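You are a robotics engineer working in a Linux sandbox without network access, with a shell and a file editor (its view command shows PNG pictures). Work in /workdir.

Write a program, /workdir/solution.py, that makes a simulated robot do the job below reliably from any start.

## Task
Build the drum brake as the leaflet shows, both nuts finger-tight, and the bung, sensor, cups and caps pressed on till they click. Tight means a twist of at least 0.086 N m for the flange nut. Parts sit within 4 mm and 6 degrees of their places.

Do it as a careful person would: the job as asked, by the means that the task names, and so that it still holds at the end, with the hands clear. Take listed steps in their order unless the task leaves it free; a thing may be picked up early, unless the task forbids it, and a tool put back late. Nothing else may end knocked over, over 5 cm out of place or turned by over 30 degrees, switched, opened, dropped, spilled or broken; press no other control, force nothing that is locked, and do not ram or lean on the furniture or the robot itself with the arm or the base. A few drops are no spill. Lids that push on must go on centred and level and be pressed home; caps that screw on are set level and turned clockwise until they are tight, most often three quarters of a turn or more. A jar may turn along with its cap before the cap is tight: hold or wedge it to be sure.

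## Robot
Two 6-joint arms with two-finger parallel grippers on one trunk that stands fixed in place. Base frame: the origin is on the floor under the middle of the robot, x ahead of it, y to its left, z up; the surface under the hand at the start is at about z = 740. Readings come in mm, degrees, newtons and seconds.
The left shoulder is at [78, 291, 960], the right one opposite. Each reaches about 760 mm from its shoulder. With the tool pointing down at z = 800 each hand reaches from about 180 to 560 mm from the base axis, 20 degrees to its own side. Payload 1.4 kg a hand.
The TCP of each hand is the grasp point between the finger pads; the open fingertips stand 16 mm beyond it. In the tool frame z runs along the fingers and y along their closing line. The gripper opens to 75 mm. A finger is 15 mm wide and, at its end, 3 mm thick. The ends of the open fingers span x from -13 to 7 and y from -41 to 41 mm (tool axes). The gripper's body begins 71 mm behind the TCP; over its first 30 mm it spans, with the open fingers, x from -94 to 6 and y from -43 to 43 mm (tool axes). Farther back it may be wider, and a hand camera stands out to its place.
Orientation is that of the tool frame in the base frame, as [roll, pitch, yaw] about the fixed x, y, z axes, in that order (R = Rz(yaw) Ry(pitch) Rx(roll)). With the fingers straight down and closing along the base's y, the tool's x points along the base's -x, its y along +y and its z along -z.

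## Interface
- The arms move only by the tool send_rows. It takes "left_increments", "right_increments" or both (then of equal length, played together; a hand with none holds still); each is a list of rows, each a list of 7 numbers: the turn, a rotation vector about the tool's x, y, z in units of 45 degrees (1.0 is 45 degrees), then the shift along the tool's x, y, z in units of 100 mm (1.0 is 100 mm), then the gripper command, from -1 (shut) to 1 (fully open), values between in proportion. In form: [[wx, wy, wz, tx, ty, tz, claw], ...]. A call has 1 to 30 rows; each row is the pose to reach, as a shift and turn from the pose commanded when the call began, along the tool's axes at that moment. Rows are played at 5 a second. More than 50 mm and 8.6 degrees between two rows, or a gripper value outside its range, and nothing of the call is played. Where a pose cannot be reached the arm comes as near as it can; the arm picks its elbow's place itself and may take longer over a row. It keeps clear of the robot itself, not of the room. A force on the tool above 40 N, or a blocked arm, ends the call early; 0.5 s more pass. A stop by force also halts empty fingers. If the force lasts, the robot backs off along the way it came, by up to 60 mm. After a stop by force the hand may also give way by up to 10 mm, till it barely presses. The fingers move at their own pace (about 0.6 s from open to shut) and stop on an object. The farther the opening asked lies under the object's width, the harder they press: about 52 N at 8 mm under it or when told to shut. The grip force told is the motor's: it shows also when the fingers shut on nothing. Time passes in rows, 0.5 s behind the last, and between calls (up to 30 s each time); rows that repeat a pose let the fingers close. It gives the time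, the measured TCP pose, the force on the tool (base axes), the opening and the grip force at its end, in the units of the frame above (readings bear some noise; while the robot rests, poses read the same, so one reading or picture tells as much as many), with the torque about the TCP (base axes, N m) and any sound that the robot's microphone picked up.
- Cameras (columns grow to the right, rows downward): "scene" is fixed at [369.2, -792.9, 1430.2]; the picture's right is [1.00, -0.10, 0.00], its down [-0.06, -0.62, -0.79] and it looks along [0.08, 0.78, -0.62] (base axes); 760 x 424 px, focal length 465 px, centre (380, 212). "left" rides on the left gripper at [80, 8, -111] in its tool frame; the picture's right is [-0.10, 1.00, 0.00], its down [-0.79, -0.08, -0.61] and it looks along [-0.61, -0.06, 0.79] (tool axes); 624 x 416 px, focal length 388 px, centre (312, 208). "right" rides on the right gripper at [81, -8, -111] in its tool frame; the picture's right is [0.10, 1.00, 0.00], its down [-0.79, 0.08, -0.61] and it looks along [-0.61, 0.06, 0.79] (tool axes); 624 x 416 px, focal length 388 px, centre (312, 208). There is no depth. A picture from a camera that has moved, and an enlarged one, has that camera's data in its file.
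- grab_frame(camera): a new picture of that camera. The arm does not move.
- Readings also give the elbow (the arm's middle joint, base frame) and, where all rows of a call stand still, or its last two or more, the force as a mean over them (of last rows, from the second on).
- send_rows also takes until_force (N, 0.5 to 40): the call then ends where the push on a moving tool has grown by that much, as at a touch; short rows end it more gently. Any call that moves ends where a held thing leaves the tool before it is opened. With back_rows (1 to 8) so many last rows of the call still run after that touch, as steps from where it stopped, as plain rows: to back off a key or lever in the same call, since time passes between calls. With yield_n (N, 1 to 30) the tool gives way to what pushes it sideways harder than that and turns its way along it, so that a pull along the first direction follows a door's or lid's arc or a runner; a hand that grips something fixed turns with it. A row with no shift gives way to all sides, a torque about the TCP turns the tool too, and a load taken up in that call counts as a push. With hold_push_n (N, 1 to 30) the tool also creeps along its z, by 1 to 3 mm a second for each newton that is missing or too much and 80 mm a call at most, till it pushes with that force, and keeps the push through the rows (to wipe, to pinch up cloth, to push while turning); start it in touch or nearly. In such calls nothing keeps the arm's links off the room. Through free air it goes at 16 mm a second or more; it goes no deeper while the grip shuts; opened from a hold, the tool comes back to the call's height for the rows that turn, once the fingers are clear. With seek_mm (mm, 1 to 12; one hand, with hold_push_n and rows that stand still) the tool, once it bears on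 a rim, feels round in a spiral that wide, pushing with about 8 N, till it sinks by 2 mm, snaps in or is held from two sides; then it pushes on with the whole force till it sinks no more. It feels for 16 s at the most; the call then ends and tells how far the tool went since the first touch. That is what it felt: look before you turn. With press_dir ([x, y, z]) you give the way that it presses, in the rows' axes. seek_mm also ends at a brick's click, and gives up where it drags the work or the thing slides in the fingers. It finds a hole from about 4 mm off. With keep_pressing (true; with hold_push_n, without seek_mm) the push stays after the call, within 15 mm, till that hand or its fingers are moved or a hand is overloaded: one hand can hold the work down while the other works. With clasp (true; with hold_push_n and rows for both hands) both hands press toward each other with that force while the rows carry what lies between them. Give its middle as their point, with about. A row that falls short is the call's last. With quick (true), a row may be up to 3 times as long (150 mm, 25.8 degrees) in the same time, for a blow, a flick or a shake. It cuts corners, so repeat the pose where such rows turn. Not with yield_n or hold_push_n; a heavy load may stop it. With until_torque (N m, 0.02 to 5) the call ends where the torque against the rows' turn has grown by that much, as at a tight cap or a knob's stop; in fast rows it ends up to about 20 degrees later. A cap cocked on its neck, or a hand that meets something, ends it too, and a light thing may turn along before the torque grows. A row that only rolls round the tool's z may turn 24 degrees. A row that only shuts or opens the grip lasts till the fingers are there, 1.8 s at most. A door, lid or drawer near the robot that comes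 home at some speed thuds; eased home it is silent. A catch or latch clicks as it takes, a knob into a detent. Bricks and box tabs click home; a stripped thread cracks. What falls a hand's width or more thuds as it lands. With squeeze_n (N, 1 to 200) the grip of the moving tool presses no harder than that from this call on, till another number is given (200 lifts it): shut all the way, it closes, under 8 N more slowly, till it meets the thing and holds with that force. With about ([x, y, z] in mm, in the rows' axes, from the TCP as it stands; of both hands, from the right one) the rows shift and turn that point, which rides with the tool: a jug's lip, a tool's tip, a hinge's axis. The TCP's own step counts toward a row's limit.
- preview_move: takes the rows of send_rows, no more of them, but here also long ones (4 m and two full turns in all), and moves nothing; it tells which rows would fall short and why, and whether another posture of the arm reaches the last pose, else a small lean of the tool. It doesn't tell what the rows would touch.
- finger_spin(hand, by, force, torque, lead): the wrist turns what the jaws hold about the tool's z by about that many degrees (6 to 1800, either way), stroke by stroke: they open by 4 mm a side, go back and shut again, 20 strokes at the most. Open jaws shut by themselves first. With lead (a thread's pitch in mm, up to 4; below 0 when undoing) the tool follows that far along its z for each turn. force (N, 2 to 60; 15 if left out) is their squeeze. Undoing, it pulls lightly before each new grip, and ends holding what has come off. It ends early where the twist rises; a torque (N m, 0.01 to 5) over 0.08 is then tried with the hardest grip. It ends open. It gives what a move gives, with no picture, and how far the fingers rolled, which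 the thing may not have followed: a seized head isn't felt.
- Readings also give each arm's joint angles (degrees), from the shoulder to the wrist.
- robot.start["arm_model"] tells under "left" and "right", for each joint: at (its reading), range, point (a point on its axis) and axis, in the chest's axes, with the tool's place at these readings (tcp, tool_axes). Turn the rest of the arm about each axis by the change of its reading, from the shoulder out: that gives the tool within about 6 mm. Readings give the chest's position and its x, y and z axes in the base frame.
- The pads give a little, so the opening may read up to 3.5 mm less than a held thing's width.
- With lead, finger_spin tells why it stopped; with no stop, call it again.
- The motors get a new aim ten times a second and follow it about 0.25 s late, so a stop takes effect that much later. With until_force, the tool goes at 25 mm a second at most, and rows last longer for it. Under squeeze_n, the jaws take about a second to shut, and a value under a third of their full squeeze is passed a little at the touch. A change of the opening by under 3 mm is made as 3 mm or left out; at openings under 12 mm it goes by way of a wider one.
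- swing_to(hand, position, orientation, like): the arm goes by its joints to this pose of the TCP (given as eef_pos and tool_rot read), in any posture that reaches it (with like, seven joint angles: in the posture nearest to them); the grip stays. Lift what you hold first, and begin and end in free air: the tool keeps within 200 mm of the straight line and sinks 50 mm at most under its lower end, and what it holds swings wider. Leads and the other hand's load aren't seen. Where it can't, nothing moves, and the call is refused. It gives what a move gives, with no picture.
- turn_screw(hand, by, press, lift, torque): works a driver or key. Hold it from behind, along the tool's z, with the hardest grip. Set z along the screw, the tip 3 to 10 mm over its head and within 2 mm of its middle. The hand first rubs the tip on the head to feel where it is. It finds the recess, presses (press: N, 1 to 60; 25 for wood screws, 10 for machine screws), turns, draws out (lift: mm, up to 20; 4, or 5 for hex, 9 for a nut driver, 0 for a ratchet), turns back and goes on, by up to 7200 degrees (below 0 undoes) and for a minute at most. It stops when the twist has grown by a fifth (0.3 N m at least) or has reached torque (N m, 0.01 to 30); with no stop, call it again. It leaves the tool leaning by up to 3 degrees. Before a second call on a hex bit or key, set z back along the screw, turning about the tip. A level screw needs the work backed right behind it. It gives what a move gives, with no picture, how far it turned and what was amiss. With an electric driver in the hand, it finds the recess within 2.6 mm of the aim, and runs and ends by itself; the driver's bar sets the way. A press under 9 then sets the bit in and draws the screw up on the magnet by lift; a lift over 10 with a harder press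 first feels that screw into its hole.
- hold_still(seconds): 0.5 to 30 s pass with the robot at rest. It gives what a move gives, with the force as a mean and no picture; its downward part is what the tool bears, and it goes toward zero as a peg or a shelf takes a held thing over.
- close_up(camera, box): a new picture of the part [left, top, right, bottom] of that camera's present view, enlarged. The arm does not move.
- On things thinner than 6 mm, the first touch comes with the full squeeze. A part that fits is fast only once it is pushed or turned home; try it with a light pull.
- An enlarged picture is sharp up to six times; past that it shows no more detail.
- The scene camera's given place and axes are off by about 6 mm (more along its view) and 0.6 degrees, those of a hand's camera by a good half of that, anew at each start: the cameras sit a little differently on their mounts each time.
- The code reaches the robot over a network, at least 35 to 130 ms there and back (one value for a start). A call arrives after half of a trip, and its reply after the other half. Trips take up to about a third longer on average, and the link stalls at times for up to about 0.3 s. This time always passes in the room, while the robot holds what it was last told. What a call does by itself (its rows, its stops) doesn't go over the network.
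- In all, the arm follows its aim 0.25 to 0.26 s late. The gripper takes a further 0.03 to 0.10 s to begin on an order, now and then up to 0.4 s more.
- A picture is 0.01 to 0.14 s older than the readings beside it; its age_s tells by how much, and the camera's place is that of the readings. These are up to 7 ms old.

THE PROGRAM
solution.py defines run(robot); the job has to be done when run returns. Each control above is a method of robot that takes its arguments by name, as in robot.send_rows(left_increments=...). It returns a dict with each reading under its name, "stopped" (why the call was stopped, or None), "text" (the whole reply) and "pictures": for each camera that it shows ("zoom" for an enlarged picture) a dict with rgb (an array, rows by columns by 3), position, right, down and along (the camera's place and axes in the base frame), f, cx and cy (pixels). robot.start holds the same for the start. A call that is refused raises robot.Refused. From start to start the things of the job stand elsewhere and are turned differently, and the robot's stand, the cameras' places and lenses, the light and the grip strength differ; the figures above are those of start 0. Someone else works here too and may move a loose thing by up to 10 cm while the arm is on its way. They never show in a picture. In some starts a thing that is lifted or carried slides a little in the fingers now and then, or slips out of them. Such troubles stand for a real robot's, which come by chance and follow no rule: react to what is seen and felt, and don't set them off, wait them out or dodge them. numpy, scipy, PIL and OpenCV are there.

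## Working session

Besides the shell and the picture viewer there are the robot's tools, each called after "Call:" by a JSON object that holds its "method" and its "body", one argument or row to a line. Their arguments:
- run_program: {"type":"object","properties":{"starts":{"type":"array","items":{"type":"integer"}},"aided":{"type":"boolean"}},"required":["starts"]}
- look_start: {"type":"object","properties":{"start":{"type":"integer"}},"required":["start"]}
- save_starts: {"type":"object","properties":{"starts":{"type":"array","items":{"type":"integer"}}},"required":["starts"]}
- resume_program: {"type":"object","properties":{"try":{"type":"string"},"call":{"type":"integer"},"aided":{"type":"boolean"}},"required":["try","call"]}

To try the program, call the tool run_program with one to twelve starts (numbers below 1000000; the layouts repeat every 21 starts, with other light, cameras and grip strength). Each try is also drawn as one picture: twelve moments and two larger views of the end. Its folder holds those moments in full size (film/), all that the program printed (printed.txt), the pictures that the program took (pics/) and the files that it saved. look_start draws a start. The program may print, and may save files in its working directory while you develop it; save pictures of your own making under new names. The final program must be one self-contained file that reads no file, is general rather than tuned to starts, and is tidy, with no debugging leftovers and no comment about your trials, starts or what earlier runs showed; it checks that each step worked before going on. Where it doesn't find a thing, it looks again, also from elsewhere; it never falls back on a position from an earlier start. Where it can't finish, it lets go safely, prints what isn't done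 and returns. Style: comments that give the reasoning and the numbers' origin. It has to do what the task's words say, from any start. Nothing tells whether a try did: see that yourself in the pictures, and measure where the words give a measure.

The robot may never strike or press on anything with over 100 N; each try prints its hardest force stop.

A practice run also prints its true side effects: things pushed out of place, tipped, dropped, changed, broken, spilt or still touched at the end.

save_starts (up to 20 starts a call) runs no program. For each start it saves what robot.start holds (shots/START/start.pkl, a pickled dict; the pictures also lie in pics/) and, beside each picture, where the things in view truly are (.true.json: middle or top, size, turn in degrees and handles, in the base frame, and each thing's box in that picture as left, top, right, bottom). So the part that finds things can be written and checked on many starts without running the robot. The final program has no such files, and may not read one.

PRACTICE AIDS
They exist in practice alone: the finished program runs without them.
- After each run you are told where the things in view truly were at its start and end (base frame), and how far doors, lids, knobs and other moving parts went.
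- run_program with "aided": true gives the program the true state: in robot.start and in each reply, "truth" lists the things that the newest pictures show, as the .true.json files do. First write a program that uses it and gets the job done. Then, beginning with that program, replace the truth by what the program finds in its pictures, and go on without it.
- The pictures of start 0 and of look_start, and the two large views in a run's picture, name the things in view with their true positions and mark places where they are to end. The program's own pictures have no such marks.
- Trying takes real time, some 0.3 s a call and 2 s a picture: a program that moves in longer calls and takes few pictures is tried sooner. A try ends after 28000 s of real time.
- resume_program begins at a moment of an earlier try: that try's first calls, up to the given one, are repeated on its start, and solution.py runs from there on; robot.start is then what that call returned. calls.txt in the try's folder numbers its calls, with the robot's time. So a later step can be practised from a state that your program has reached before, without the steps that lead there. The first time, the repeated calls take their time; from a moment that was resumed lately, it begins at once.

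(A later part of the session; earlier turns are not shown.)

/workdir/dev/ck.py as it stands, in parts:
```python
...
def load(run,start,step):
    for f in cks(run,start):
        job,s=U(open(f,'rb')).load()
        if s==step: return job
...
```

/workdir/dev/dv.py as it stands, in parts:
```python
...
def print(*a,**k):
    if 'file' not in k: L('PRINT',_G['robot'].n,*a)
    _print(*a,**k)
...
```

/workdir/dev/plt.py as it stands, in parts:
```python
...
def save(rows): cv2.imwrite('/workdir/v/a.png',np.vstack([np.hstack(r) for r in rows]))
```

```bash
cd /workdir/dev; grep -n -i "start [0-9]\|trial\|\brun [0-9]\|earlier\|debug\|truth\|open(" /workdir/solution.py | head -20; cat src/70_job.py
```

```text
# ---------------------------------------------------------------- the job

ATTEMPTS = 16        # at one step; a part that has fallen on its head needs five of them
PITCH = 1.25         # of the M8 studs
LAST_ROLL = -108.0   # where a stroke on a nut ends, just short of the wrist's limit
TIGHT = 0.22         # N m: the task's 0.086, the wrist's friction of up to 0.07, and some to spare


def spin_pose(arm, nut, tilt, roll):
    """The tool's pose on a nut at this place, with the fingertips well above its flange."""
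    x, y, _ = nut[:3, 3] - AXES[arm.side]
    return (shift(*nut[:3, 3] + 9 * UP) @ turn(z=np.degrees(np.arctan2(y, x))) @ turn(y=-tilt) @ turn(z=roll)
            @ turn(y=180) @ shift(z=-14))


def strokes_for(arms, stud):
    """The arm, its tilt and its strokes' span for a nut on this stud.

    Strokes by a multiple of 60 degrees meet the flats again. The wrist stands 44 mm beside the tool's axis, so that long
    ones take more reach; within 20 mm of its full stretch, the elbow swings too wildly. The pads put up with a lean of
    a few degrees."""
    for tilt, span, arm in product(range(16), (180, 120, 60), arms):
        if (tilt <= 2 or span == 60) and all(arm.strain(spin_pose(arm, stud, tilt, LAST_ROLL + roll), -20) < np.inf
                                             for roll in range(0, span + 1, 15)):
            return arm, tilt, span
    raise Mishap("its stud is out of reach")


class Job:
    """Moves the parts and builds the brake."""

    def __init__(self, robot):
        self.scene = Scene(robot)
        self.finder = Finder(self.scene)
        self.plan = None   # the latest one

    # ------------------------------------------------------------ taking and leaving

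    def go(self, arm, goal):
        self.scene.use(arm)
        if not arm.travel(goal):
            self.scene.failures.append(goal)
            raise Mishap("the hand didn't get there")

    def pick(self, thing, plan):
        """Takes a part and lifts it, unless it lies so far from where it was believed that the plan no longer holds.
        A part that is only to be towed stays on the table."""
        scene, arm, grasp, self.plan = self.scene, plan.arm, plan.grasp, plan

        def goal(lift, out=1):
            return shift(*plan.way_in * out + lift * UP) @ thing.pose @ plan.first @ grasp.tool

        def give_up(reason):
            if thing.holder:
                thing.pose, thing.holder, arm.load = thing.place @ inv(plan.first), None, None
            scene.failures.append(goal(0, 0))
            arm.open_to(plan.openings[0])
            for lift in (3, above):
                arm.glide(goal(lift), 10)
            self.finder.lose(thing, True)
            raise Mishap(reason)

        def check(quality):
            if quality < SEEN:
                self.finder.mirages.append((thing.kind, thing.middle))
                self.finder.lose(thing, False)
                raise Mishap("it isn't where it was seen")

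        def look(lenience):
            if plan.blind:   # the plate then tells where the hand is
                scene.look(arm, [scene.plate])
            else:
                check(scene.look(arm, [thing], thing.corners, NUDGED) + lenience)

        if plan.blind:
            check(self.finder.inspect(thing, NUDGED))
        arm.set_width(plan.openings[0])
        above = thing.corners[:, 2].max() + 6 - apply(goal(0), FINGER_SIDE)[:, 2].min()
        self.go(arm, goal(above + 12) @ shift(z=-22))   # back along the tool, so that a tilted camera has it in view
        look(0)
        if norm(thing.corners - apply(plan.start, thing.kind.shape.corners)).max() > 6:
            return False
        arm.glide(goal(above))
        look(0.1)   # the fingers now hide some of it
        arm.settle(goal(above), 3, 4)
        for out in (1, 0) if plan.way_in.any() else (0,):
            if arm.glide(arm.steady(goal(0.5, out), 1), 5, until_force=TOUCH) and arm.short_of(goal(0, out)) > 3.5:
                give_up("something is in the fingers' way")
        arm.settle(goal(0, 0), 2, 0.9)
        arm.open_to(0)
        if not -4.5 < arm.width - grasp.grip.width < 2:
            give_up("the fingers didn't get hold of it")
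        # The fingers have pushed it into line; along them it is where it was seen.
        point, start, plan.start = grasp.grip.point, arm.tool, thing.pose
        held = apply(inv(start) @ thing.pose @ plan.first, point) * (1, 0, 1)
        thing.restart(shift(*held - apply(inv(grasp.tool), point)) @ inv(grasp.tool), 1, 0.3, 1, 0.7, 1, 0.7)
        thing.holder, arm.load, arm.gripped = arm, thing, arm.width
        for lift, step in [(2, 10)] * int(plan.way_out.any()) + [(40, 20)] * (not plan.towed):
            raised = shift(*plan.way_out + lift * UP) @ start
            if arm.glide(raised, step, until_force=PULL) and arm.short_of(raised) > 12:
                give_up("it is stuck")
        scene.look(arm, [thing], thing.corners, SLID)
        return True

    def release(self, thing, plan, fall):
        arm, place = plan.arm, thing.place
        self.scene.belief.tie(thing.rows, thing.slope(), spread(0.5, 0.5, 0.7, 1, 1, 0.5))
        thing.pose, thing.holder, arm.load = shift(z=-fall) @ place @ inv(plan.last), None, None
        thing.belief.tie(thing.rows, thing.belief.widen(thing.rows, carry(plan.last)), np.zeros((6, 6)))
        arm.open_to(plan.openings[1])
        if abs(arm.tool[2, 1]) > 0.45:   # the lower finger lies under it
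            arm.glide(arm.tool @ shift(z=-20), 10)
        arm.glide(shift(z=45) @ arm.tool, 15)

    def set_down(self, thing, plan):
        """Stands a held part on the table. The touch tells the height better than the arm does."""
        scene, arm = self.scene, plan.arm

        def goal(lift):
            return shift(z=lift) @ plan.goal @ plan.last @ inv(thing.pose)

        if not plan.towed:
            self.go(arm, goal(20))
            scene.look(arm, [scene.plate, thing], None, SLID)
            arm.glide(goal(6), 8)
            arm.glide(arm.steady(goal(-10), 1), 4, until_force=6)
        self.release(thing, plan, 0)
        thing.restart(levelled(thing.pose, plan.goal), 3, 3, 0.3, 0.2, 0.2, 3)
        if lean(plan.goal) > 10:   # it may have rolled on
            self.finder.lose(thing, True)
        else:
            scene.look(arm, [thing], thing.corners)

    # ------------------------------------------------------------ fitting

    def carriers(self, kind, seat):
        """The seated parts whose pins it goes onto, each with its pin's place in the plate's frame."""
        return [(thing, np.array([x, y, seat[2] + kind.travel])) for carrier, x, y in kind.pegs
                for thing in self.scene.things if thing.kind is carrier and norm(np.subtract((x, y), seat[:2])) < kind.size]

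    def seat_of(self, kind, seat):
        """Where a part belongs: as in the leaflet, but following the pins that it goes onto."""
        plate, pose = self.scene.plate.pose, shift(*seat)
        pins = [(pin, apply(inv(plate) @ thing.pose, pin - thing.seat)) for thing, pin in self.carriers(kind, seat)]
        if pins:
            drawn, found = (np.array(points) * (1, 1, 0) for points in zip(*pins))
            lines = [complex(*(points[-1] - points[0])[:2]) for points in (drawn, found)]
            yaw = np.angle(lines[1] * lines[0].conjugate(), deg=True)
            pose = shift(*found.mean(0)) @ turn(z=yaw) @ shift(*-drawn.mean(0)) @ pose
        return plate @ pose

    def sits(self, thing, seat, more=0.0):
        """Whether all of a part is within the task's 4 mm of its seat, down on it or but so much higher, and level. For
        a small one, its axis tells."""
        kind, off = thing.kind, inv(self.seat_of(thing.kind, seat)) @ thing.pose
        points = kind.shape.corners if kind.size > 20 else np.outer((0, 2), kind.middle)
        misses = [apply(off @ turned, points) - points for turned in kind.turns(360)]
        return (off[2, 3] < kind.highest + more and (kind.size < 20 or lean(off) < 4) and any(
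            norm(miss[:, :2]).max() < 4 and np.abs(miss[:, 2]).max() < max(kind.highest, 3.2) + more for miss in misses))

    def push_home(self, thing):
        """Presses on a part's top with the shut fingers. Tells whether it clicked."""
        scene, arm = self.scene, self.scene.arm
        rot = shift(*-arm.tool[:3, 3]) @ arm.tool
        tip = min(apply(rot, FINGER_SIDE), key=lambda point: point[2])

        def goal(lift):
            return shift(*apply(thing.pose, (0, 0, 2 * thing.kind.middle[2])) - tip + lift * UP) @ rot

        arm.open_to(18 if thing.kind is CUP else 0)   # a cup's rim is pressed on both sides of the pin
        arm.glide(goal(8))
        scene.look(arm, [scene.plate, thing], thing.corners)
        arm.glide(goal(-2), 3)
        clicked = arm.press()
        arm.glide(goal(30), 15)
        return clicked

    def screw_home(self, thing, seat):
        """Spins a nut that stands on its stud down, stroke by stroke, till it is tight on its seat."""
        scene, trim = self.scene, np.zeros(3)
        arm, tilt, span = strokes_for(scene.arms, self.seat_of(NUT, seat))

        def height():
            return (thing.pose - self.seat_of(NUT, seat))[2, 3]

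        def goal(roll, lift=0.0):
            return spin_pose(arm, shift(z=max(height(), 0) + lift) @ self.seat_of(NUT, seat), tilt, roll)

        def rolled():
            return stance_of(arm.side, arm.tool @ inv(arm.bend))[5]

        def roll_to(last, step, **options):
            rolls = np.linspace(rolled(), last, int(np.ceil(abs(last - rolled()) / step)) + 1)[1:]
            return arm.send([shift(*trim) @ pose_of(arm.side, arm.stance_for(goal(roll))) for roll in rolls],
                            quick=step > ROW_TURN, **options)

        def resists():
            """A stop may come from the joints' friction, so the twist is read at rest. It grows by 0.02 N m a degree."""
            for _ in range(4):
                if rolled() > LAST_ROLL - 2:
                    arm.send([arm.command @ turn(z=4)] * 3)
                if arm.twist > TIGHT:
                    return True
            return False

        first, pace = LAST_ROLL + span, min(span / 6, 15)
        arm.set_width(23)
        self.go(arm, goal(first, 20))
        scene.look(arm, [scene.plate, thing], thing.corners)
        arm.glide(goal(first), 5, until_force=TOUCH)
        trim += (arm.command - arm.reading)[:3, 3]
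        for stroke in range(1, 10 * 360 // span):   # it takes six turns
            trim += np.clip(0.5 * (goal(first) - arm.tool)[:3, 3], -1.5, 1.5)
            arm.open_to(0)
            if arm.width < 10.5:
                raise Mishap("the fingers have ridden up on it")
            near = height() < 1 + PITCH * span / 360
            tight = near and stroke > 1 and arm.twist > TIGHT / 2 and resists()
            for _ in range(12):
                if tight or rolled() < LAST_ROLL + 10 or not roll_to(LAST_ROLL, 7 if near else pace, until_torque=0.13):
                    break
                tight = resists()
            arm.open_to(23)
            turned = first - rolled()
            thing.pose = shift(z=-min(PITCH * turned / 360, max(height(), 0))) @ thing.pose @ turn(z=-turned)
            thing.doubt(0.05, 0.05, 0.2, 0.05, 0.05, 10)
            if not tight:
                roll_to(first, pace)
            if near or tight or stroke * span % 360 == 0:
                scene.look(arm, [scene.plate, thing], thing.corners)
            if tight:
                break
        arm.glide(shift(z=30) @ arm.tool, 10)
        thing.fast = tight and height() < 2.5
        if not thing.fast and height() < 4:   # too far down the thread to be taken off
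            raise Mishap("it isn't tight yet")

    def put(self, thing, plan, seat):
        """Lowers a held part onto its seat by eye, presses it home if it is to click, and lets it go."""
        scene, arm, kind = self.scene, plan.arm, thing.kind
        carriers = list(dict.fromkeys(thing for thing, _ in self.carriers(kind, seat)))
        # A tilted hand slides a little the way that its fingers point as soon as it pushes, so it aims short of the seat.
        trim = np.clip(-2.5 * (plan.goal @ plan.last @ plan.grasp.tool)[:3, 2], -1.2, 1.2) * (1, 1, 0)

        def height():
            return (thing.place - self.seat_of(kind, seat))[2, 3]

        def miss():
            return (thing.place - self.seat_of(kind, seat))[:3, 3] * (1, 1, 0)

        def goal(lift):
            """Down among the pins, the hand isn't swung about for a small part's lean. Nor is it ever swung out of the
            arm's reach: a part that has turned in the fingers then goes on leaning by a few degrees."""
            down = kind.size < 20 and height() < kind.travel - 2 and norm(miss()) < 10
            slid = np.clip(to_twist(plan.grasp.tool @ thing.pose)[3:5], -8, 8)
            for share in (0, 0.5, 1):
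                tool = arm.steady(self.seat_of(kind, seat) @ plan.last @ turn(*share * slid) @ inv(thing.pose),
                                  90 if down else np.degrees(0.4 / kind.size), thing.pose[:3, 3])
                if arm.strain(shift(z=kind.drop) @ tool, 4, 5) < np.inf:
                    return shift(z=lift) @ tool
            raise Mishap("it has turned too far in the fingers")

        def look():
            points = np.r_[thing.corners, apply(self.seat_of(kind, seat) @ plan.last, kind.shape.corners)]
            return scene.look(arm, [scene.plate, *carriers, thing], points, SLID)

        def has_room():
            width = plan.grasp.grip.width
            return clearance(goal(kind.drop), Site(scene, thing, plan.goal, True).points, width, width + 2) > -1

        def sinks():
            """Works it down its pins, pushing with no more than about 13 N. Tells whether it got there."""
            arm.glide(goal(kind.drop + 2), 6, until_force=12)
            for _ in range(3):
                arm.wriggle(goal(max(kind.drop, height() - 7) - 2), 0.8, 6, 0.5, thing.middle)
                look()
                down = kind.clicks or height() < kind.drop + 3
                if down and (norm(miss()) < 1.5 or kind.screws) or norm(miss()) > 5:
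                    break
                arm.ease()
            return down and norm(miss()) < 3.5

        for carrier in carriers:   # they have some play
            carrier.doubt(0.3, 0.3, 0.05, 0.05, 0.05, 0.3)
        self.go(arm, goal(kind.travel + 16))
        arm.clicked = False
        scene.look(arm, [scene.plate, *carriers, thing], None, SLID)
        for attempt in range(7):
            arm.glide(goal(kind.travel + 4), 8)
            if look() < 0.3 or not has_room():
                raise Mishap("it has slid too far in the fingers")
            arm.wriggle(shift(*trim) @ goal(kind.travel - 5), 1 + 0.2 * attempt, 9)
            look()
            if arm.clicked:
                break
            if height() > kind.travel - 2 and not (kind.clicks and norm(miss()) < 0.9):
                trim -= np.clip(0.4 * miss(), -1.5, 1.5)   # on its way down, the arm strays the same way each time
            elif norm(miss()) < 5 and (kind.clicks and height() < 6 or sinks()):
                break
            if height() < kind.travel - 2:
                arm.glide(shift(z=kind.travel + 6 - height()) @ arm.tool, 8, until_force=PULL)
            arm.glide(goal(kind.travel + 14), 8)
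        else:
            scene.failures.append(goal(kind.drop))
            raise Mishap("it doesn't go onto its seat")
        thing.fast = kind.clicks and arm.press(28)
        arm.ease()
        look()
        self.release(thing, plan, 0 if kind.fastens and not thing.fast else height())
        seen = look() > 0.55
        if seen and kind.clicks and not thing.fast and self.sits(thing, seat, kind.travel - 3):
            thing.fast = self.push_home(thing)
        if not (thing.fast or seen and self.sits(thing, seat) or self.finder.confirm(thing, SLID)):
            self.finder.lose(thing, True)
            raise Mishap("it didn't stay on its seat")

    # ------------------------------------------------------------ step by step

    def loose(self, kind):
        return [thing for thing in self.scene.things if thing.kind is kind and not thing.seat]

    def empty_hand(self):
        """Puts down what is still held after a mishap, or takes note that it has fallen."""
        for thing in [thing for thing in self.scene.things if thing.holder]:
            if thing.holder.load:
                self.set_down(thing, plan_retreat(self.scene, thing, self.plan))
            else:
                self.finder.lose(thing, True)

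    def advance(self, kind, seat):
        """Makes the next move that brings a part of this kind nearer to this seat."""
        scene, goal = self.scene, shift(z=kind.drop) @ self.seat_of(kind, seat)
        plans = [(plan_step(scene, thing, goal), thing) for thing in self.loose(kind)]
        # What has fallen on the plate may be in the way, so it goes first.
        plan, thing = min([one for one in plans if one[0]], default=(None, None),
                          key=lambda one: (not scene.on_plate(one[1].middle), one[0].cost))
        if not plan:
            plan, thing = plan_way_out(scene, plans[0][1])
        if not plan:   # it may have been seen wrongly
            self.finder.mirages.append((kind, thing.middle))
            self.finder.lose(thing, True)
            raise Mishap("there is no way to take it")
        if self.pick(thing, plan):
            if plan.goal is goal:
                self.put(thing, plan, seat)
            else:
                self.set_down(thing, plan)

    def fit(self, kind, seat):
        """Brings a part of this kind to this seat, whatever happens on the way. Tells whether it worked."""
        for _ in range(ATTEMPTS):
            try:
                self.empty_hand()
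                if not self.loose(kind) and kind not in self.finder.clues:
                    self.finder.look_for(kind)
                for lost in list(self.finder.clues):
                    self.finder.look_for(lost)
                for thing in self.loose(kind):
                    if kind.screws and self.sits(thing, seat):
                        self.screw_home(thing, seat)
                    if thing.fast if kind.fastens else self.sits(thing, seat):
                        thing.seat = seat
                        return True
                if not self.loose(kind):
                    break
                self.advance(kind, seat)
            except Mishap as mishap:
                print(f"{kind.name}: {mishap}")
        return False

    def open_steps(self):
        done = [(thing.kind, thing.seat) for thing in self.scene.things]
        return [(kind, seat) for kind in STEPS for seat in kind.seats if (kind, seat) not in done]

    def recheck(self):
        """After a pop, gives up the part that has been pulled off again: the one that fits its seat worst."""
        if any(arm.popped for arm in self.scene.arms):
            fits = [(self.finder.inspect(thing), thing) for thing in self.scene.things if thing.seat and thing.kind.clicks]
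            quality, thing = min(fits, key=lambda one: one[0], default=(1, None))
            if quality < SEEN:
                print(f"{thing.kind.name}: it has come off")
                self.finder.lose(thing, True)
        for arm in self.scene.arms:
            arm.popped = False

    def build(self):
        """Takes the steps in their order, as far as they work."""
        self.finder.find_plate()
        self.finder.survey()
        for _ in range(2 * len(self.open_steps())):   # a step may have to be done again
            for kind, seat in self.open_steps()[:1]:
                if not self.fit(kind, seat):
                    raise Mishap(f"the {kind.name} couldn't be fitted")
                self.recheck()

    def withdraw(self):
        """Leaves the hands empty and clear of the work."""
        arm = self.scene.arm
        with suppress(Mishap):
            self.empty_hand()
        with suppress(Mishap):
            if arm.load:
                arm.load = None
                arm.open_to(arm.width + 10)
            self.scene.park(arm)


def run(robot):
    job = Job(robot)
    try:
        job.build()
    except Mishap as mishap:
        print(f"Stopped: {mishap}.")
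    finally:
        job.withdraw()
    left = [kind.name for kind, _ in job.open_steps()]
    print(f"Not fitted: {', '.join(left)}." if left else "The brake is built.")
```

Call:
{"method": "run_program", "body": {
  "starts": [20,60,61,63,64,65,66,67,68,69]
}}

```text
start 20: the program ran to its end; ended at 2145 s after 1093 calls; force stops 0; side effects: none; picture: runs/050_start20/film.png
truly, at the start (base frame, mm): wheel cylinder middle [329.0, 244.0, 757.0], turned -91.0 degrees; anchor block middle [438.0, 347.0, 749.0], turned -91.0 degrees; anchor cover plate middle [593.0, 414.0, 754.0], turned -107.0 degrees; leading brake shoe middle [519.0, 209.0, 756.0], turned -86.0 degrees; green hold-down spring middle [421.0, -187.0, 747.0], turned -128.0 degrees; trailing brake shoe middle [568.0, -100.0, 756.0], turned -64.0 degrees; green hold-down spring middle [644.0, -356.0, 747.0], turned -122.0 degrees; handbrake lever middle [736.0, 371.0, 760.0], turned -17.0 degrees; adjuster pawl middle [704.0, 383.0, 760.0], turned -17.0 degrees; adjuster strut middle [643.0, 399.0, 757.0], turned -107.0 degrees; red return spring middle [656.0, -259.0, 746.0], turned -87.0 degrees; blue return spring middle [587.0, -271.0, 746.0], turned -101.0 degrees; spring cup middle [538.0, -211.0, 744.0], turned -53.0 degrees; teal pivot cap middle [376.0, -48.0, 745.0], turned -51.0 degrees; flange nut middle [402.0, 165.0, 746.0], turned -116.0 degrees; spring cup middle [535.0, -369.0, 744.0], turned -114.0 degrees
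truly, at the end (base frame, mm): wheel cylinder middle [607.0, 40.0, 785.0], turned 90.0 degrees; anchor cover plate middle [457.0, 40.0, 788.0], turned 89.0 degrees; leading brake shoe middle [533.0, 103.0, 784.0], turned -90.0 degrees; trailing brake shoe middle [533.0, -23.0, 784.0], turned -91.0 degrees; green hold-down spring middle [535.0, -39.0, 793.0], turned -34.0 degrees; handbrake lever middle [540.0, -12.0, 793.0], turned -91.0 degrees; adjuster pawl middle [567.0, 87.0, 793.0], turned -90.0 degrees; adjuster strut middle [565.0, 40.0, 793.0], turned -90.0 degrees; red return spring middle [584.0, 39.0, 795.0], turned 90.0 degrees; blue return spring middle [479.0, 40.0, 792.0], turned -90.0 degrees; spring cup middle [535.0, -39.0, 805.0], turned -67.0 degrees; teal pivot cap middle [584.0, -21.0, 797.0], turned -38.0 degrees; flange nut middle [457.0, 55.0, 795.0], turned 174.0 degrees; spring cup middle [535.0, 119.0, 805.0], turned -75.0 degrees; teal pivot cap middle [583.0, 100.0, 797.0], turned -19.0 degrees; flange nut middle [457.0, 25.0, 795.0], turned -66.0 degrees
strut: there is no way to take it
The brake is built.

start 60: the program ran to its end; ended at 1671 s after 983 calls; force stops 0; side effects: none; picture: runs/050_start60/film.png
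truly, at the start (base frame, mm): wheel cylinder middle [390.0, 238.0, 757.0], turned -119.0 degrees; anchor block middle [434.0, 340.0, 749.0], turned -76.0 degrees; anchor cover plate middle [547.0, 375.0, 754.0], turned -80.0 degrees; leading brake shoe middle [558.0, 189.0, 756.0], turned -92.0 degrees; green hold-down spring middle [485.0, -238.0, 747.0], turned -79.0 degrees; trailing brake shoe middle [526.0, -142.0, 756.0], turned -76.0 degrees; green hold-down spring middle [508.0, -313.0, 747.0], turned -77.0 degrees; handbrake lever middle [693.0, 401.0, 760.0], turned 10.0 degrees; adjuster pawl middle [660.0, 397.0, 760.0], turned 10.0 degrees; adjuster strut middle [598.0, 384.0, 757.0], turned -80.0 degrees; red return spring middle [615.0, -321.0, 746.0], turned -89.0 degrees; blue return spring middle [556.0, -276.0, 746.0], turned -79.0 degrees; spring cup middle [429.0, -240.0, 744.0], turned -125.0 degrees; teal pivot cap middle [326.0, -30.0, 745.0], turned -100.0 degrees; flange nut middle [322.0, 25.0, 746.0], turned -113.0 degrees; spring cup middle [455.0, -307.0, 744.0], turned -107.0 degrees
truly, at the end (base frame, mm): wheel cylinder middle [607.0, 40.0, 785.0], turned -91.0 degrees; anchor block middle [457.0, 40.0, 777.0], turned -90.0 degrees; anchor cover plate middle [457.0, 40.0, 788.0], turned -90.0 degrees; leading brake shoe middle [532.0, 102.0, 784.0], turned -90.0 degrees; green hold-down spring middle [536.0, -36.0, 793.0], turned -20.0 degrees; trailing brake shoe middle [533.0, -23.0, 784.0], turned -90.0 degrees; handbrake lever middle [539.0, -12.0, 793.0], turned -90.0 degrees; adjuster pawl middle [566.0, 86.0, 793.0], turned -91.0 degrees; adjuster strut middle [564.0, 40.0, 793.0], turned -89.0 degrees; red return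 spring middle [582.0, 39.0, 795.0], turned 90.0 degrees; blue return spring middle [478.0, 40.0, 792.0], turned -90.0 degrees; spring cup middle [535.0, -39.0, 805.0], turned 147.0 degrees; teal pivot cap middle [583.0, -20.0, 797.0], turned -85.0 degrees; flange nut middle [457.0, 25.0, 795.0], turned 174.0 degrees; spring cup middle [535.0, 119.0, 805.0], turned -105.0 degrees; teal pivot cap middle [583.0, 99.0, 797.0], turned 29.0 degrees
The brake is built.

start 61: the program ran to its end; ended at 1647 s after 947 calls; force stops 0; side effects: none; picture: runs/050_start61/film.png
truly, at the start (base frame, mm): wheel cylinder middle [361.0, 245.0, 757.0], turned -99.0 degrees; anchor block middle [415.0, 338.0, 749.0], turned -94.0 degrees; anchor cover plate middle [486.0, 455.0, 754.0], turned -115.0 degrees; leading brake shoe middle [555.0, 206.0, 756.0], turned -85.0 degrees; green hold-down spring middle [469.0, -275.0, 747.0], turned -99.0 degrees; trailing brake shoe middle [499.0, -182.0, 756.0], turned -94.0 degrees; green hold-down spring middle [612.0, -366.0, 747.0], turned -70.0 degrees; handbrake lever middle [621.0, 393.0, 760.0], turned -25.0 degrees; adjuster pawl middle [591.0, 409.0, 760.0], turned -25.0 degrees; adjuster strut middle [533.0, 433.0, 757.0], turned -115.0 degrees; red return spring middle [619.0, -229.0, 746.0], turned -92.0 degrees; blue return spring middle [565.0, -301.0, 746.0], turned -95.0 degrees; spring cup middle [381.0, -281.0, 744.0], turned -81.0 degrees; teal pivot cap middle [433.0, -27.0, 745.0], turned -57.0 degrees; flange nut middle [363.0, 9.0, 746.0], turned -91.0 degrees; spring cup middle [426.0, -259.0, 744.0], turned -128.0 degrees
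truly, at the end (base frame, mm): wheel cylinder middle [607.0, 40.0, 785.0], turned 90.0 degrees; anchor cover plate middle [457.0, 39.0, 788.0], turned 89.0 degrees; leading brake shoe middle [533.0, 102.0, 784.0], turned -89.0 degrees; trailing brake shoe middle [533.0, -23.0, 784.0], turned -90.0 degrees; green hold-down spring middle [536.0, -39.0, 793.0], turned 4.0 degrees; handbrake lever middle [540.0, -13.0, 793.0], turned -90.0 degrees; adjuster pawl middle [568.0, 87.0, 793.0], turned -89.0 degrees; adjuster strut middle [565.0, 40.0, 793.0], turned -90.0 degrees; red return spring middle [583.0, 40.0, 795.0], turned 90.0 degrees; blue return spring middle [479.0, 39.0, 792.0], turned -91.0 degrees; spring cup middle [535.0, 119.0, 805.0], turned -65.0 degrees; teal pivot cap middle [584.0, -21.0, 797.0], turned 2.0 degrees; flange nut middle [457.0, 25.0, 795.0], turned -115.0 degrees; spring cup middle [535.0, -39.0, 805.0], turned 127.0 degrees; teal pivot cap middle [584.0, 100.0, 797.0], turned 17.0 degrees; flange nut middle [457.0, 55.0, 795.0], turned -172.0 degrees
hold-down spring: it isn't where it was seen
The brake is built.

start 63: the program ran to its end; ended at 2460 s after 1280 calls; force stops 0; side effects: none; picture: runs/050_start63/film.png
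truly, at the start (base frame, mm): wheel cylinder middle [451.0, 302.0, 757.0], turned -94.0 degrees; anchor block middle [400.0, 244.0, 749.0], turned -72.0 degrees; anchor cover plate middle [550.0, 367.0, 754.0], turned -84.0 degrees; leading brake shoe middle [563.0, 177.0, 756.0], turned -100.0 degrees; green hold-down spring middle [507.0, -227.0, 747.0], turned -55.0 degrees; trailing brake shoe middle [519.0, -86.0, 756.0], turned -95.0 degrees; green hold-down spring middle [577.0, -246.0, 747.0], turned -95.0 degrees; handbrake lever middle [698.0, 383.0, 760.0], turned 6.0 degrees; adjuster pawl middle [664.0, 382.0, 760.0], turned 6.0 degrees; adjuster strut middle [602.0, 373.0, 757.0], turned -84.0 degrees; red return spring middle [637.0, -271.0, 746.0], turned -89.0 degrees; blue return spring middle [574.0, -323.0, 746.0], turned -124.0 degrees; spring cup middle [412.0, -256.0, 744.0], turned -56.0 degrees; teal pivot cap middle [354.0, -161.0, 745.0], turned -127.0 degrees; flange nut middle [423.0, 93.0, 746.0], turned -60.0 degrees; spring cup middle [425.0, -362.0, 744.0], turned -115.0 degrees
truly, at the end (base frame, mm): wheel cylinder middle [607.0, 40.0, 785.0], turned -90.0 degrees; leading brake shoe middle [533.0, 103.0, 784.0], turned -90.0 degrees; trailing brake shoe middle [533.0, -23.0, 784.0], turned -91.0 degrees; green hold-down spring middle [536.0, -38.0, 793.0], turned -23.0 degrees; handbrake lever middle [539.0, -13.0, 793.0], turned -91.0 degrees; adjuster pawl middle [567.0, 87.0, 793.0], turned -90.0 degrees; adjuster strut middle [565.0, 40.0, 793.0], turned -90.0 degrees; red return spring middle [584.0, 40.0, 795.0], turned -91.0 degrees; spring cup middle [535.0, 119.0, 805.0], turned 171.0 degrees; teal pivot cap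 middle [584.0, -22.0, 797.0], turned -97.0 degrees; spring cup middle [535.0, -39.0, 805.0], turned 124.0 degrees; teal pivot cap middle [584.0, 101.0, 797.0], turned -78.0 degrees; wheel speed sensor middle [508.0, 69.0, 787.0], turned -110.0 degrees; ribbed parts rest middle [632.0, 376.0, 746.0], turned -84.0 degrees
spring cup: it isn't where it was seen
spring cup: it isn't where it was seen
spring cup: it isn't where it was seen
spring cup: it isn't where it was seen
spring cup: there is no way to take it
spring cup: it isn't where it was seen
The brake is built.

start 64: the program ran to its end; ended at 1855 s after 1032 calls; force stops 0; side effects: none; picture: runs/050_start64/film.png
truly, at the start (base frame, mm): wheel cylinder middle [398.0, 240.0, 757.0], turned -89.0 degrees; anchor block middle [471.0, 382.0, 749.0], turned -110.0 degrees; anchor cover plate middle [540.0, 403.0, 754.0], turned -92.0 degrees; leading brake shoe middle [524.0, 176.0, 756.0], turned -84.0 degrees; green hold-down spring middle [559.0, -255.0, 747.0], turned -66.0 degrees; trailing brake shoe middle [510.0, -89.0, 756.0], turned -107.0 degrees; green hold-down spring middle [615.0, -249.0, 747.0], turned -63.0 degrees; handbrake lever middle [689.0, 399.0, 760.0], turned -2.0 degrees; adjuster pawl middle [655.0, 402.0, 760.0], turned -2.0 degrees; adjuster strut middle [592.0, 401.0, 757.0], turned -92.0 degrees; red return spring middle [757.0, -275.0, 746.0], turned -87.0 degrees; blue return spring middle [689.0, -283.0, 746.0], turned -99.0 degrees; spring cup middle [443.0, -276.0, 744.0], turned -62.0 degrees; teal pivot cap middle [465.0, -218.0, 745.0], turned -80.0 degrees; flange nut middle [344.0, 105.0, 746.0], turned -68.0 degrees; spring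 cup middle [545.0, -330.0, 744.0], turned -73.0 degrees
truly, at the end (base frame, mm): wheel cylinder middle [607.0, 40.0, 785.0], turned 90.0 degrees; leading brake shoe middle [533.0, 102.0, 784.0], turned -90.0 degrees; trailing brake shoe middle [533.0, -23.0, 784.0], turned -90.0 degrees; green hold-down spring middle [535.0, -39.0, 793.0], turned 12.0 degrees; handbrake lever middle [540.0, -12.0, 793.0], turned -90.0 degrees; adjuster pawl middle [566.0, 87.0, 793.0], turned -90.0 degrees; adjuster strut middle [564.0, 40.0, 793.0], turned -89.0 degrees; red return spring middle [584.0, 39.0, 795.0], turned -90.0 degrees; teal pivot cap middle [584.0, -20.0, 797.0], turned -38.0 degrees; spring cup middle [535.0, -39.0, 805.0], turned 107.0 degrees; teal pivot cap middle [583.0, 99.0, 797.0], turned 47.0 degrees; ribbed parts rest middle [622.0, 401.0, 746.0], turned -92.0 degrees
flange nut: the fingers have ridden up on it
The brake is built.

start 65: the program ran to its end; ended at 1804 s after 1028 calls; force stops 0; side effects: none; picture: runs/050_start65/film.png
truly, at the start (base frame, mm): wheel cylinder middle [340.0, 223.0, 757.0], turned -111.0 degrees; anchor block middle [413.0, 352.0, 749.0], turned -61.0 degrees; anchor cover plate middle [565.0, 380.0, 754.0], turned -71.0 degrees; leading brake shoe middle [534.0, 201.0, 756.0], turned -110.0 degrees; green hold-down spring middle [429.0, -129.0, 747.0], turned -71.0 degrees; trailing brake shoe middle [553.0, -117.0, 756.0], turned -119.0 degrees; green hold-down spring middle [391.0, -278.0, 747.0], turned -100.0 degrees; handbrake lever middle [705.0, 429.0, 760.0], turned 19.0 degrees; adjuster pawl middle [673.0, 420.0, 760.0], turned 19.0 degrees; adjuster strut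 middle [614.0, 397.0, 757.0], turned -71.0 degrees; red return spring middle [650.0, -323.0, 746.0], turned -62.0 degrees; blue return spring middle [567.0, -264.0, 746.0], turned -83.0 degrees; spring cup middle [418.0, -215.0, 744.0], turned -88.0 degrees; teal pivot cap middle [364.0, -69.0, 745.0], turned -99.0 degrees; flange nut middle [316.0, 4.0, 746.0], turned -82.0 degrees; spring cup middle [464.0, -324.0, 744.0], turned -59.0 degrees
truly, at the end (base frame, mm): wheel cylinder middle [607.0, 40.0, 785.0], turned -90.0 degrees; leading brake shoe middle [533.0, 103.0, 784.0], turned -90.0 degrees; green hold-down spring middle [535.0, -39.0, 793.0], turned -10.0 degrees; trailing brake shoe middle [533.0, -23.0, 784.0], turned -90.0 degrees; handbrake lever middle [540.0, -12.0, 793.0], turned -91.0 degrees; adjuster pawl middle [567.0, 87.0, 793.0], turned -90.0 degrees; adjuster strut middle [564.0, 39.0, 793.0], turned -89.0 degrees; red return spring middle [583.0, 39.0, 795.0], turned 91.0 degrees; teal pivot cap middle [584.0, -21.0, 797.0], turned -71.0 degrees; spring cup middle [535.0, -39.0, 805.0], turned 167.0 degrees; wheel speed sensor middle [508.0, 69.0, 787.0], turned -16.0 degrees; ribbed parts rest middle [642.0, 407.0, 746.0], turned -71.0 degrees
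sensor: it isn't where it was seen
The brake is built.

start 66: the program ran to its end; ended at 1590 s after 863 calls; force stops 0; side effects: none; picture: runs/050_start66/film.png
truly, at the start (base frame, mm): wheel cylinder middle [344.0, 241.0, 757.0], turned -102.0 degrees; anchor block middle [333.0, 346.0, 749.0], turned -57.0 degrees; anchor cover plate middle [456.0, 365.0, 754.0], turned -88.0 degrees; leading brake shoe middle [555.0, 181.0, 756.0], turned -124.0 degrees; green hold-down spring middle [545.0, -263.0, 747.0], turned -109.0 degrees; trailing brake shoe middle [506.0, -134.0, 756.0], turned -77.0 degrees; green hold-down spring middle [531.0, -357.0, 747.0], turned -101.0 degrees; handbrake lever middle [605.0, 371.0, 760.0], turned 2.0 degrees; adjuster pawl middle [571.0, 372.0, 760.0], turned 2.0 degrees; adjuster strut middle [508.0, 367.0, 757.0], turned -88.0 degrees; red return spring middle [725.0, -254.0, 746.0], turned -84.0 degrees; blue return spring middle [660.0, -261.0, 746.0], turned -123.0 degrees; spring cup middle [391.0, -289.0, 744.0], turned -114.0 degrees; teal pivot cap middle [318.0, -113.0, 745.0], turned -88.0 degrees; flange nut middle [338.0, -10.0, 746.0], turned -100.0 degrees; spring cup middle [435.0, -294.0, 744.0], turned -60.0 degrees
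truly, at the end (base frame, mm): wheel cylinder middle [607.0, 40.0, 785.0], turned 89.0 degrees; anchor block middle [457.0, 40.0, 777.0], turned -90.0 degrees; anchor cover plate middle [457.0, 40.0, 788.0], turned -90.0 degrees; leading brake shoe middle [533.0, 103.0, 784.0], turned -90.0 degrees; green hold-down spring middle [535.0, -39.0, 793.0], turned -34.0 degrees; trailing brake shoe middle [533.0, -23.0, 784.0], turned -90.0 degrees; handbrake lever middle [539.0, -13.0, 793.0], turned -90.0 degrees; adjuster pawl middle [567.0, 87.0, 793.0], turned -90.0 degrees; adjuster strut middle [564.0, 40.0, 793.0], turned -90.0 degrees; red return spring middle [584.0, 40.0, 795.0], turned -90.0 degrees; blue return spring middle [478.0, 40.0, 792.0], turned -90.0 degrees; spring cup middle [535.0, -39.0, 805.0], turned 155.0 degrees; flange nut middle [457.0, 55.0, 795.0], turned -113.0 degrees; teal pivot cap middle [583.0, -21.0, 797.0], turned -10.0 degrees; flange nut middle [457.0, 25.0, 795.0], turned -170.0 degrees; wheel speed sensor middle [508.0, 69.0, 787.0], turned -106.0 degrees
The brake is built.

start 67: the program ran to its end; ended at 1837 s after 1046 calls; force stops 1, the hardest at 40 N; side effects: none; picture: runs/050_start67/film.png
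truly, at the start (base frame, mm): wheel cylinder middle [387.0, 199.0, 757.0], turned -107.0 degrees; anchor block middle [419.0, 331.0, 749.0], turned -88.0 degrees; anchor cover plate middle [515.0, 376.0, 754.0], turned -62.0 degrees; leading brake shoe middle [628.0, 167.0, 756.0], turned -114.0 degrees; green hold-down spring middle [491.0, -264.0, 747.0], turned -97.0 degrees; trailing brake shoe middle [593.0, -117.0, 756.0], turned -76.0 degrees; green hold-down spring middle [391.0, -294.0, 747.0], turned -107.0 degrees; handbrake lever middle [645.0, 448.0, 760.0], turned 28.0 degrees; adjuster pawl middle [615.0, 433.0, 760.0], turned 28.0 degrees; adjuster strut middle [560.0, 401.0, 757.0], turned -62.0 degrees; red return spring middle [602.0, -263.0, 746.0], turned -92.0 degrees; blue return spring middle [662.0, -248.0, 746.0], turned -117.0 degrees; spring cup middle [562.0, -314.0, 744.0], turned -80.0 degrees; teal pivot cap middle [428.0, -132.0, 745.0], turned -96.0 degrees; flange nut middle [396.0, 39.0, 746.0], turned -98.0 degrees; spring cup middle [428.0, -201.0, 744.0], turned -82.0 degrees
truly, at the end (base frame, mm): wheel cylinder middle [607.0, 40.0, 785.0], turned 91.0 degrees; anchor cover plate middle [457.0, 40.0, 788.0], turned 90.0 degrees; leading brake shoe middle [533.0, 102.0, 784.0], turned -90.0 degrees; green hold-down spring middle [534.0, -37.0, 793.0], turned -24.0 degrees; trailing brake shoe middle [532.0, -23.0, 784.0], turned -90.0 degrees; handbrake lever middle [539.0, -13.0, 793.0], turned -90.0 degrees; adjuster pawl middle [567.0, 87.0, 793.0], turned -89.0 degrees; adjuster strut middle [564.0, 40.0, 793.0], turned -90.0 degrees; red return spring middle [583.0, 41.0, 795.0], turned 89.0 degrees; blue return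 spring middle [478.0, 41.0, 792.0], turned -91.0 degrees; spring cup middle [535.0, -39.0, 805.0], turned 85.0 degrees; teal pivot cap middle [583.0, -20.0, 797.0], turned -82.0 degrees; flange nut middle [457.0, 55.0, 795.0], turned 175.0 degrees; spring cup middle [535.0, 119.0, 805.0], turned -82.0 degrees; teal pivot cap middle [584.0, 100.0, 797.0], turned 9.0 degrees; flange nut middle [457.0, 25.0, 795.0], turned -115.0 degrees
wheel cylinder: it is stuck
The brake is built.

start 68: the program ran to its end; ended at 1738 s after 949 calls; force stops 0; side effects: none; picture: runs/050_start68/film.png
truly, at the start (base frame, mm): wheel cylinder middle [391.0, 205.0, 757.0], turned -111.0 degrees; anchor block middle [374.0, 301.0, 749.0], turned -60.0 degrees; anchor cover plate middle [476.0, 391.0, 754.0], turned -82.0 degrees; leading brake shoe middle [554.0, 253.0, 756.0], turned -93.0 degrees; green hold-down spring middle [638.0, -200.0, 747.0], turned -119.0 degrees; trailing brake shoe middle [499.0, -114.0, 756.0], turned -85.0 degrees; green hold-down spring middle [408.0, -307.0, 747.0], turned -101.0 degrees; handbrake lever middle [624.0, 412.0, 760.0], turned 8.0 degrees; adjuster pawl middle [590.0, 409.0, 760.0], turned 8.0 degrees; adjuster strut middle [528.0, 398.0, 757.0], turned -82.0 degrees; red return spring middle [723.0, -223.0, 746.0], turned -67.0 degrees; blue return spring middle [611.0, -303.0, 746.0], turned -63.0 degrees; spring cup middle [544.0, -241.0, 744.0], turned -66.0 degrees; teal pivot cap middle [361.0, -82.0, 745.0], turned -121.0 degrees; flange nut middle [459.0, 174.0, 746.0], turned -109.0 degrees; spring cup middle [365.0, -276.0, 744.0], turned -56.0 degrees
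truly, at the end (base frame, mm): wheel cylinder middle [607.0, 40.0, 785.0], turned -90.0 degrees; leading brake shoe middle [532.0, 103.0, 784.0], turned -90.0 degrees; green hold-down spring middle [535.0, -38.0, 793.0], turned -60.0 degrees; trailing brake shoe middle [533.0, -23.0, 784.0], turned -90.0 degrees; handbrake lever middle [540.0, -12.0, 793.0], turned -91.0 degrees; adjuster pawl middle [566.0, 87.0, 793.0], turned -89.0 degrees; adjuster strut middle [563.0, 40.0, 793.0], turned -89.0 degrees; red return spring middle [584.0, 40.0, 795.0], turned -90.0 degrees; blue return spring middle [479.0, 40.0, 792.0], turned -90.0 degrees; spring cup middle [535.0, -39.0, 805.0], turned 11.0 degrees; teal pivot cap middle [584.0, -20.0, 797.0], turned -106.0 degrees; spring cup middle [535.0, 119.0, 805.0], turned -39.0 degrees; teal pivot cap middle [583.0, 100.0, 797.0], turned -15.0 degrees; flange nut middle [457.0, 55.0, 795.0], turned -53.0 degrees; wheel speed sensor middle [508.0, 69.0, 787.0], turned -33.0 degrees; ribbed parts rest middle [557.0, 403.0, 746.0], turned -82.0 degrees
hold-down spring: it isn't where it was seen
The brake is built.

start 69: the program ran to its end; ended at 1772 s after 1024 calls; force stops 0; side effects: none; picture: runs/050_start69/film.png
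truly, at the start (base frame, mm): wheel cylinder middle [344.0, 263.0, 757.0], turned -89.0 degrees; anchor block middle [433.0, 227.0, 749.0], turned -75.0 degrees; anchor cover plate middle [428.0, 400.0, 754.0], turned -90.0 degrees; leading brake shoe middle [574.0, 260.0, 756.0], turned -95.0 degrees; green hold-down spring middle [520.0, -290.0, 747.0], turned -80.0 degrees; trailing brake shoe middle [499.0, -157.0, 756.0], turned -93.0 degrees; green hold-down spring middle [393.0, -350.0, 747.0], turned -116.0 degrees; handbrake lever middle [577.0, 402.0, 760.0], turned 0.0 degrees; adjuster pawl middle [543.0, 404.0, 760.0], turned 0.0 degrees; adjuster strut middle [480.0, 401.0, 757.0], turned -90.0 degrees; red return spring middle [697.0, -306.0, 746.0], turned -123.0 degrees; blue return spring middle [655.0, -175.0, 746.0], turned -82.0 degrees; spring cup middle [384.0, -259.0, 744.0], turned -111.0 degrees; teal pivot cap middle [337.0, -154.0, 745.0], turned -104.0 degrees; flange nut middle [323.0, 121.0, 746.0], turned -108.0 degrees; spring cup middle [443.0, -330.0, 744.0], turned -119.0 degrees
truly, at the end (base frame, mm): wheel cylinder middle [607.0, 40.0, 785.0], turned 90.0 degrees; green hold-down spring middle [536.0, -40.0, 793.0], turned -6.0 degrees; trailing brake shoe middle [533.0, -23.0, 784.0], turned -91.0 degrees; handbrake lever middle [540.0, -13.0, 793.0], turned -91.0 degrees; adjuster strut middle [565.0, 42.0, 793.0], turned -90.0 degrees; red return spring middle [584.0, 39.0, 795.0], turned -91.0 degrees; spring cup middle [535.0, -39.0, 805.0], turned 130.0 degrees; teal pivot cap middle [584.0, -22.0, 797.0], turned -157.0 degrees; ribbed parts rest middle [510.0, 401.0, 746.0], turned -90.0 degrees
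The brake is built.
```

View /workdir/runs/050_start69/film.png

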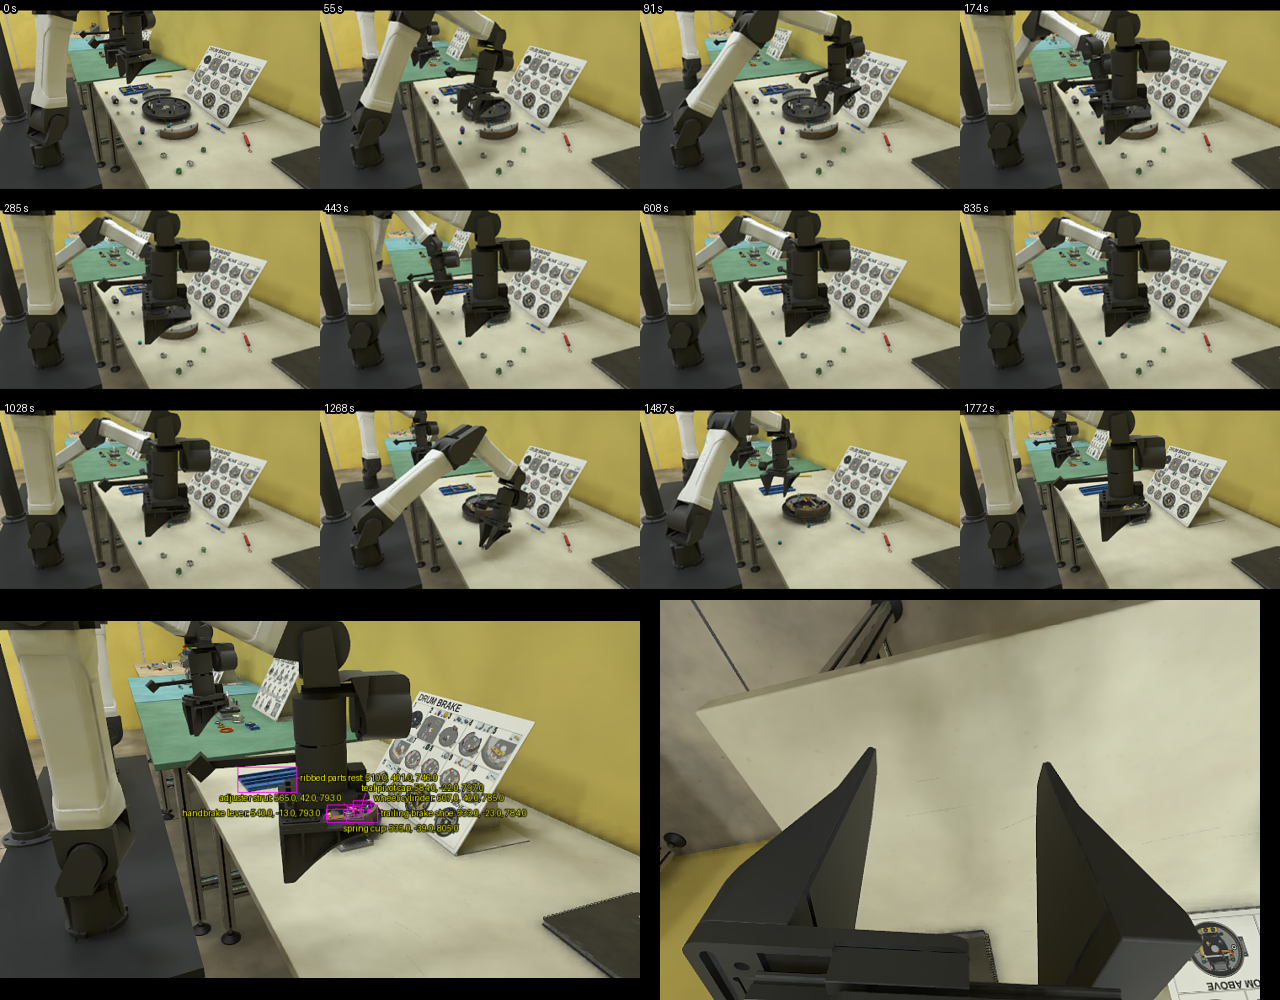

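```bash
cd /workdir/runs; ls 050_start69 050_start69/film; ls 050_start69/pics | tail -8; for s in 20 60 61 63 64 65 66 67 68 69; do echo "== $s"; cat 050_start$s/printed.txt; done; cp /workdir/solution.py /workdir/dev/solution_050.py; cp -r /workdir/dev/src /workdir/dev/src_bak50
```

```text
050_start69:
calls.txt
film
film.png
pics
printed.txt
solution.py

050_start69/film:
00_0s.png
01_55s.png
02_91s.png
03_174s.png
04_285s.png
05_443s.png
06_608s.png
07_835s.png
08_1028s.png
09_1268s.png
10_1487s.png
11_1772s.png
987_zoom.json
987_zoom.png
990_zoom.json
990_zoom.png
992_zoom.json
992_zoom.png
998_zoom.json
998_zoom.png
== 20
strut: there is no way to take it
The brake is built.
== 60
The brake is built.
== 61
hold-down spring: it isn't where it was seen
The brake is built.
== 63
spring cup: it isn't where it was seen
spring cup: it isn't where it was seen
spring cup: it isn't where it was seen
spring cup: it isn't where it was seen
spring cup: there is no way to take it
spring cup: it isn't where it was seen
The brake is built.
== 64
flange nut: the fingers have ridden up on it
The brake is built.
== 65
sensor: it isn't where it was seen
The brake is built.
== 66
The brake is built.
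== 67
wheel cylinder: it is stuck
The brake is built.
== 68
hold-down spring: it isn't where it was seen
The brake is built.
== 69
The brake is built.
```

```bash
cd /workdir/runs; ls 050_start69/pics | sed 's/_.*//' | sort -n | uniq | tail -14 | tr '\n' ' '; echo; tail -25 050_start69/calls.txt | cut -c1-160; python3 - <<'E'
import json,glob
from PIL import Image
fs=sorted(glob.glob('/workdir/runs/050_start69/pics/*.png'),key=lambda f:int(f.split('/')[-1].split('_')[0]))
for f in fs[-8:]:
    print(f,Image.open(f).size)
print(json.load(open(fs[-1][:-4]+'.json')))
E
```

```text
1044 1047 1049 1051 1055 1058 1060 1062 1073 1075 1077 1079 1084 1087 
1000 1735.2 s send_rows
1001 1736.8 s send_rows
1002 1738.2 s send_rows
1003 1739.2 s send_rows
1004 1740.2 s send_rows
1005 1741.2 s send_rows
1006 1742.2 s send_rows
1007 1743.1 s send_rows
1008 1745.9 s send_rows
1009 1746.0 s close_up
1010 1751.2 s send_rows
1011 1751.2 s grab_frame
1012 1753.0 s send_rows
1013 1753.1 s close_up
1014 1756.0 s send_rows
1015 1756.1 s close_up
1016 1757.7 s send_rows
1017 1759.1 s send_rows
1018 1760.5 s send_rows
1019 1762.1 s send_rows
1020 1762.2 s close_up
1021 1763.6 s send_rows
1022 1765.6 s send_rows
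1023 1765.7 s close_up
1024 1771.9 s send_rows
/workdir/runs/050_start69/pics/1060_zoom.png (624, 416)
/workdir/runs/050_start69/pics/1062_zoom.png (624, 416)
/workdir/runs/050_start69/pics/1073_zoom.png (624, 416)
/workdir/runs/050_start69/pics/1075_left.png (624, 416)
/workdir/runs/050_start69/pics/1077_zoom.png (624, 416)
/workdir/runs/050_start69/pics/1079_zoom.png (624, 416)
/workdir/runs/050_start69/pics/1084_zoom.png (624, 416)
/workdir/runs/050_start69/pics/1087_zoom.png (624, 416)
{'position': [469.2, 51.0, 890.8], 'right': [0.5388, 0.8424, -0.0044], 'down': [0.2213, -0.1365, 0.9656], 'along': [0.8129, -0.5212, -0.26], 'f': 971.2, 'cx': 332.0, 'cy': 520.0, 'age_s': 0.07}
```

```bash
cd /workdir/runs; cat > /workdir/dev/endviews.py <<'E'
import sys,json,glob,numpy as np
from PIL import Image,ImageDraw
run=sys.argv[1]; starts=sys.argv[3:]
# last pictures that have the whole plate in view
ring=np.array([[535+100*np.cos(a),40+100*np.sin(a),785] for a in np.linspace(0,6.28,16)])
tiles=[]
for s in starts:
    fs=sorted(glob.glob(f'/workdir/runs/{run}_start{s}/pics/*.png'),key=lambda f:int(f.split('/')[-1].split('_')[0]))
    best=None
    for f in fs[-9:]:
        c=json.load(open(f[:-4]+'.json')); d=ring-np.array(c['position']); z=d@np.array(c['along'])
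        u=c['cx']+c['f']*(d@np.array(c['right']))/z; v=c['cy']+c['f']*(d@np.array(c['down']))/z
        w,h=Image.open(f).size
        k=np.mean((z>0)&(u>0)&(u<w)&(v>0)&(v<h))
        if best is None or k>=best[0]: best=(k,f)
    row=[]
    for f in (best[1],fs[-1]):
        im=Image.open(f).convert('RGB').resize((624,416)); ImageDraw.Draw(im).text((4,4),f'{s} {f.split("/")[-1]} of {fs[-1].split("/")[-1]}',fill=(255,255,0)); row.append(im)
    tiles.append(row)
out=Image.new('RGB',(1248,416*len(tiles)))
for i,r in enumerate(tiles):
    for j,im in enumerate(r): out.paste(im,(624*j,416*i))
out.save(sys.argv[2])
E
python3 /workdir/dev/endviews.py 050 /tmp/e1.png 69 65 64; python3 /workdir/dev/endviews.py 050 /tmp/e2.png 63 68 66;  python3 /workdir/dev/endviews.py 050 /tmp/e3.png 20 60 61 67
```

```text
(no output)
```

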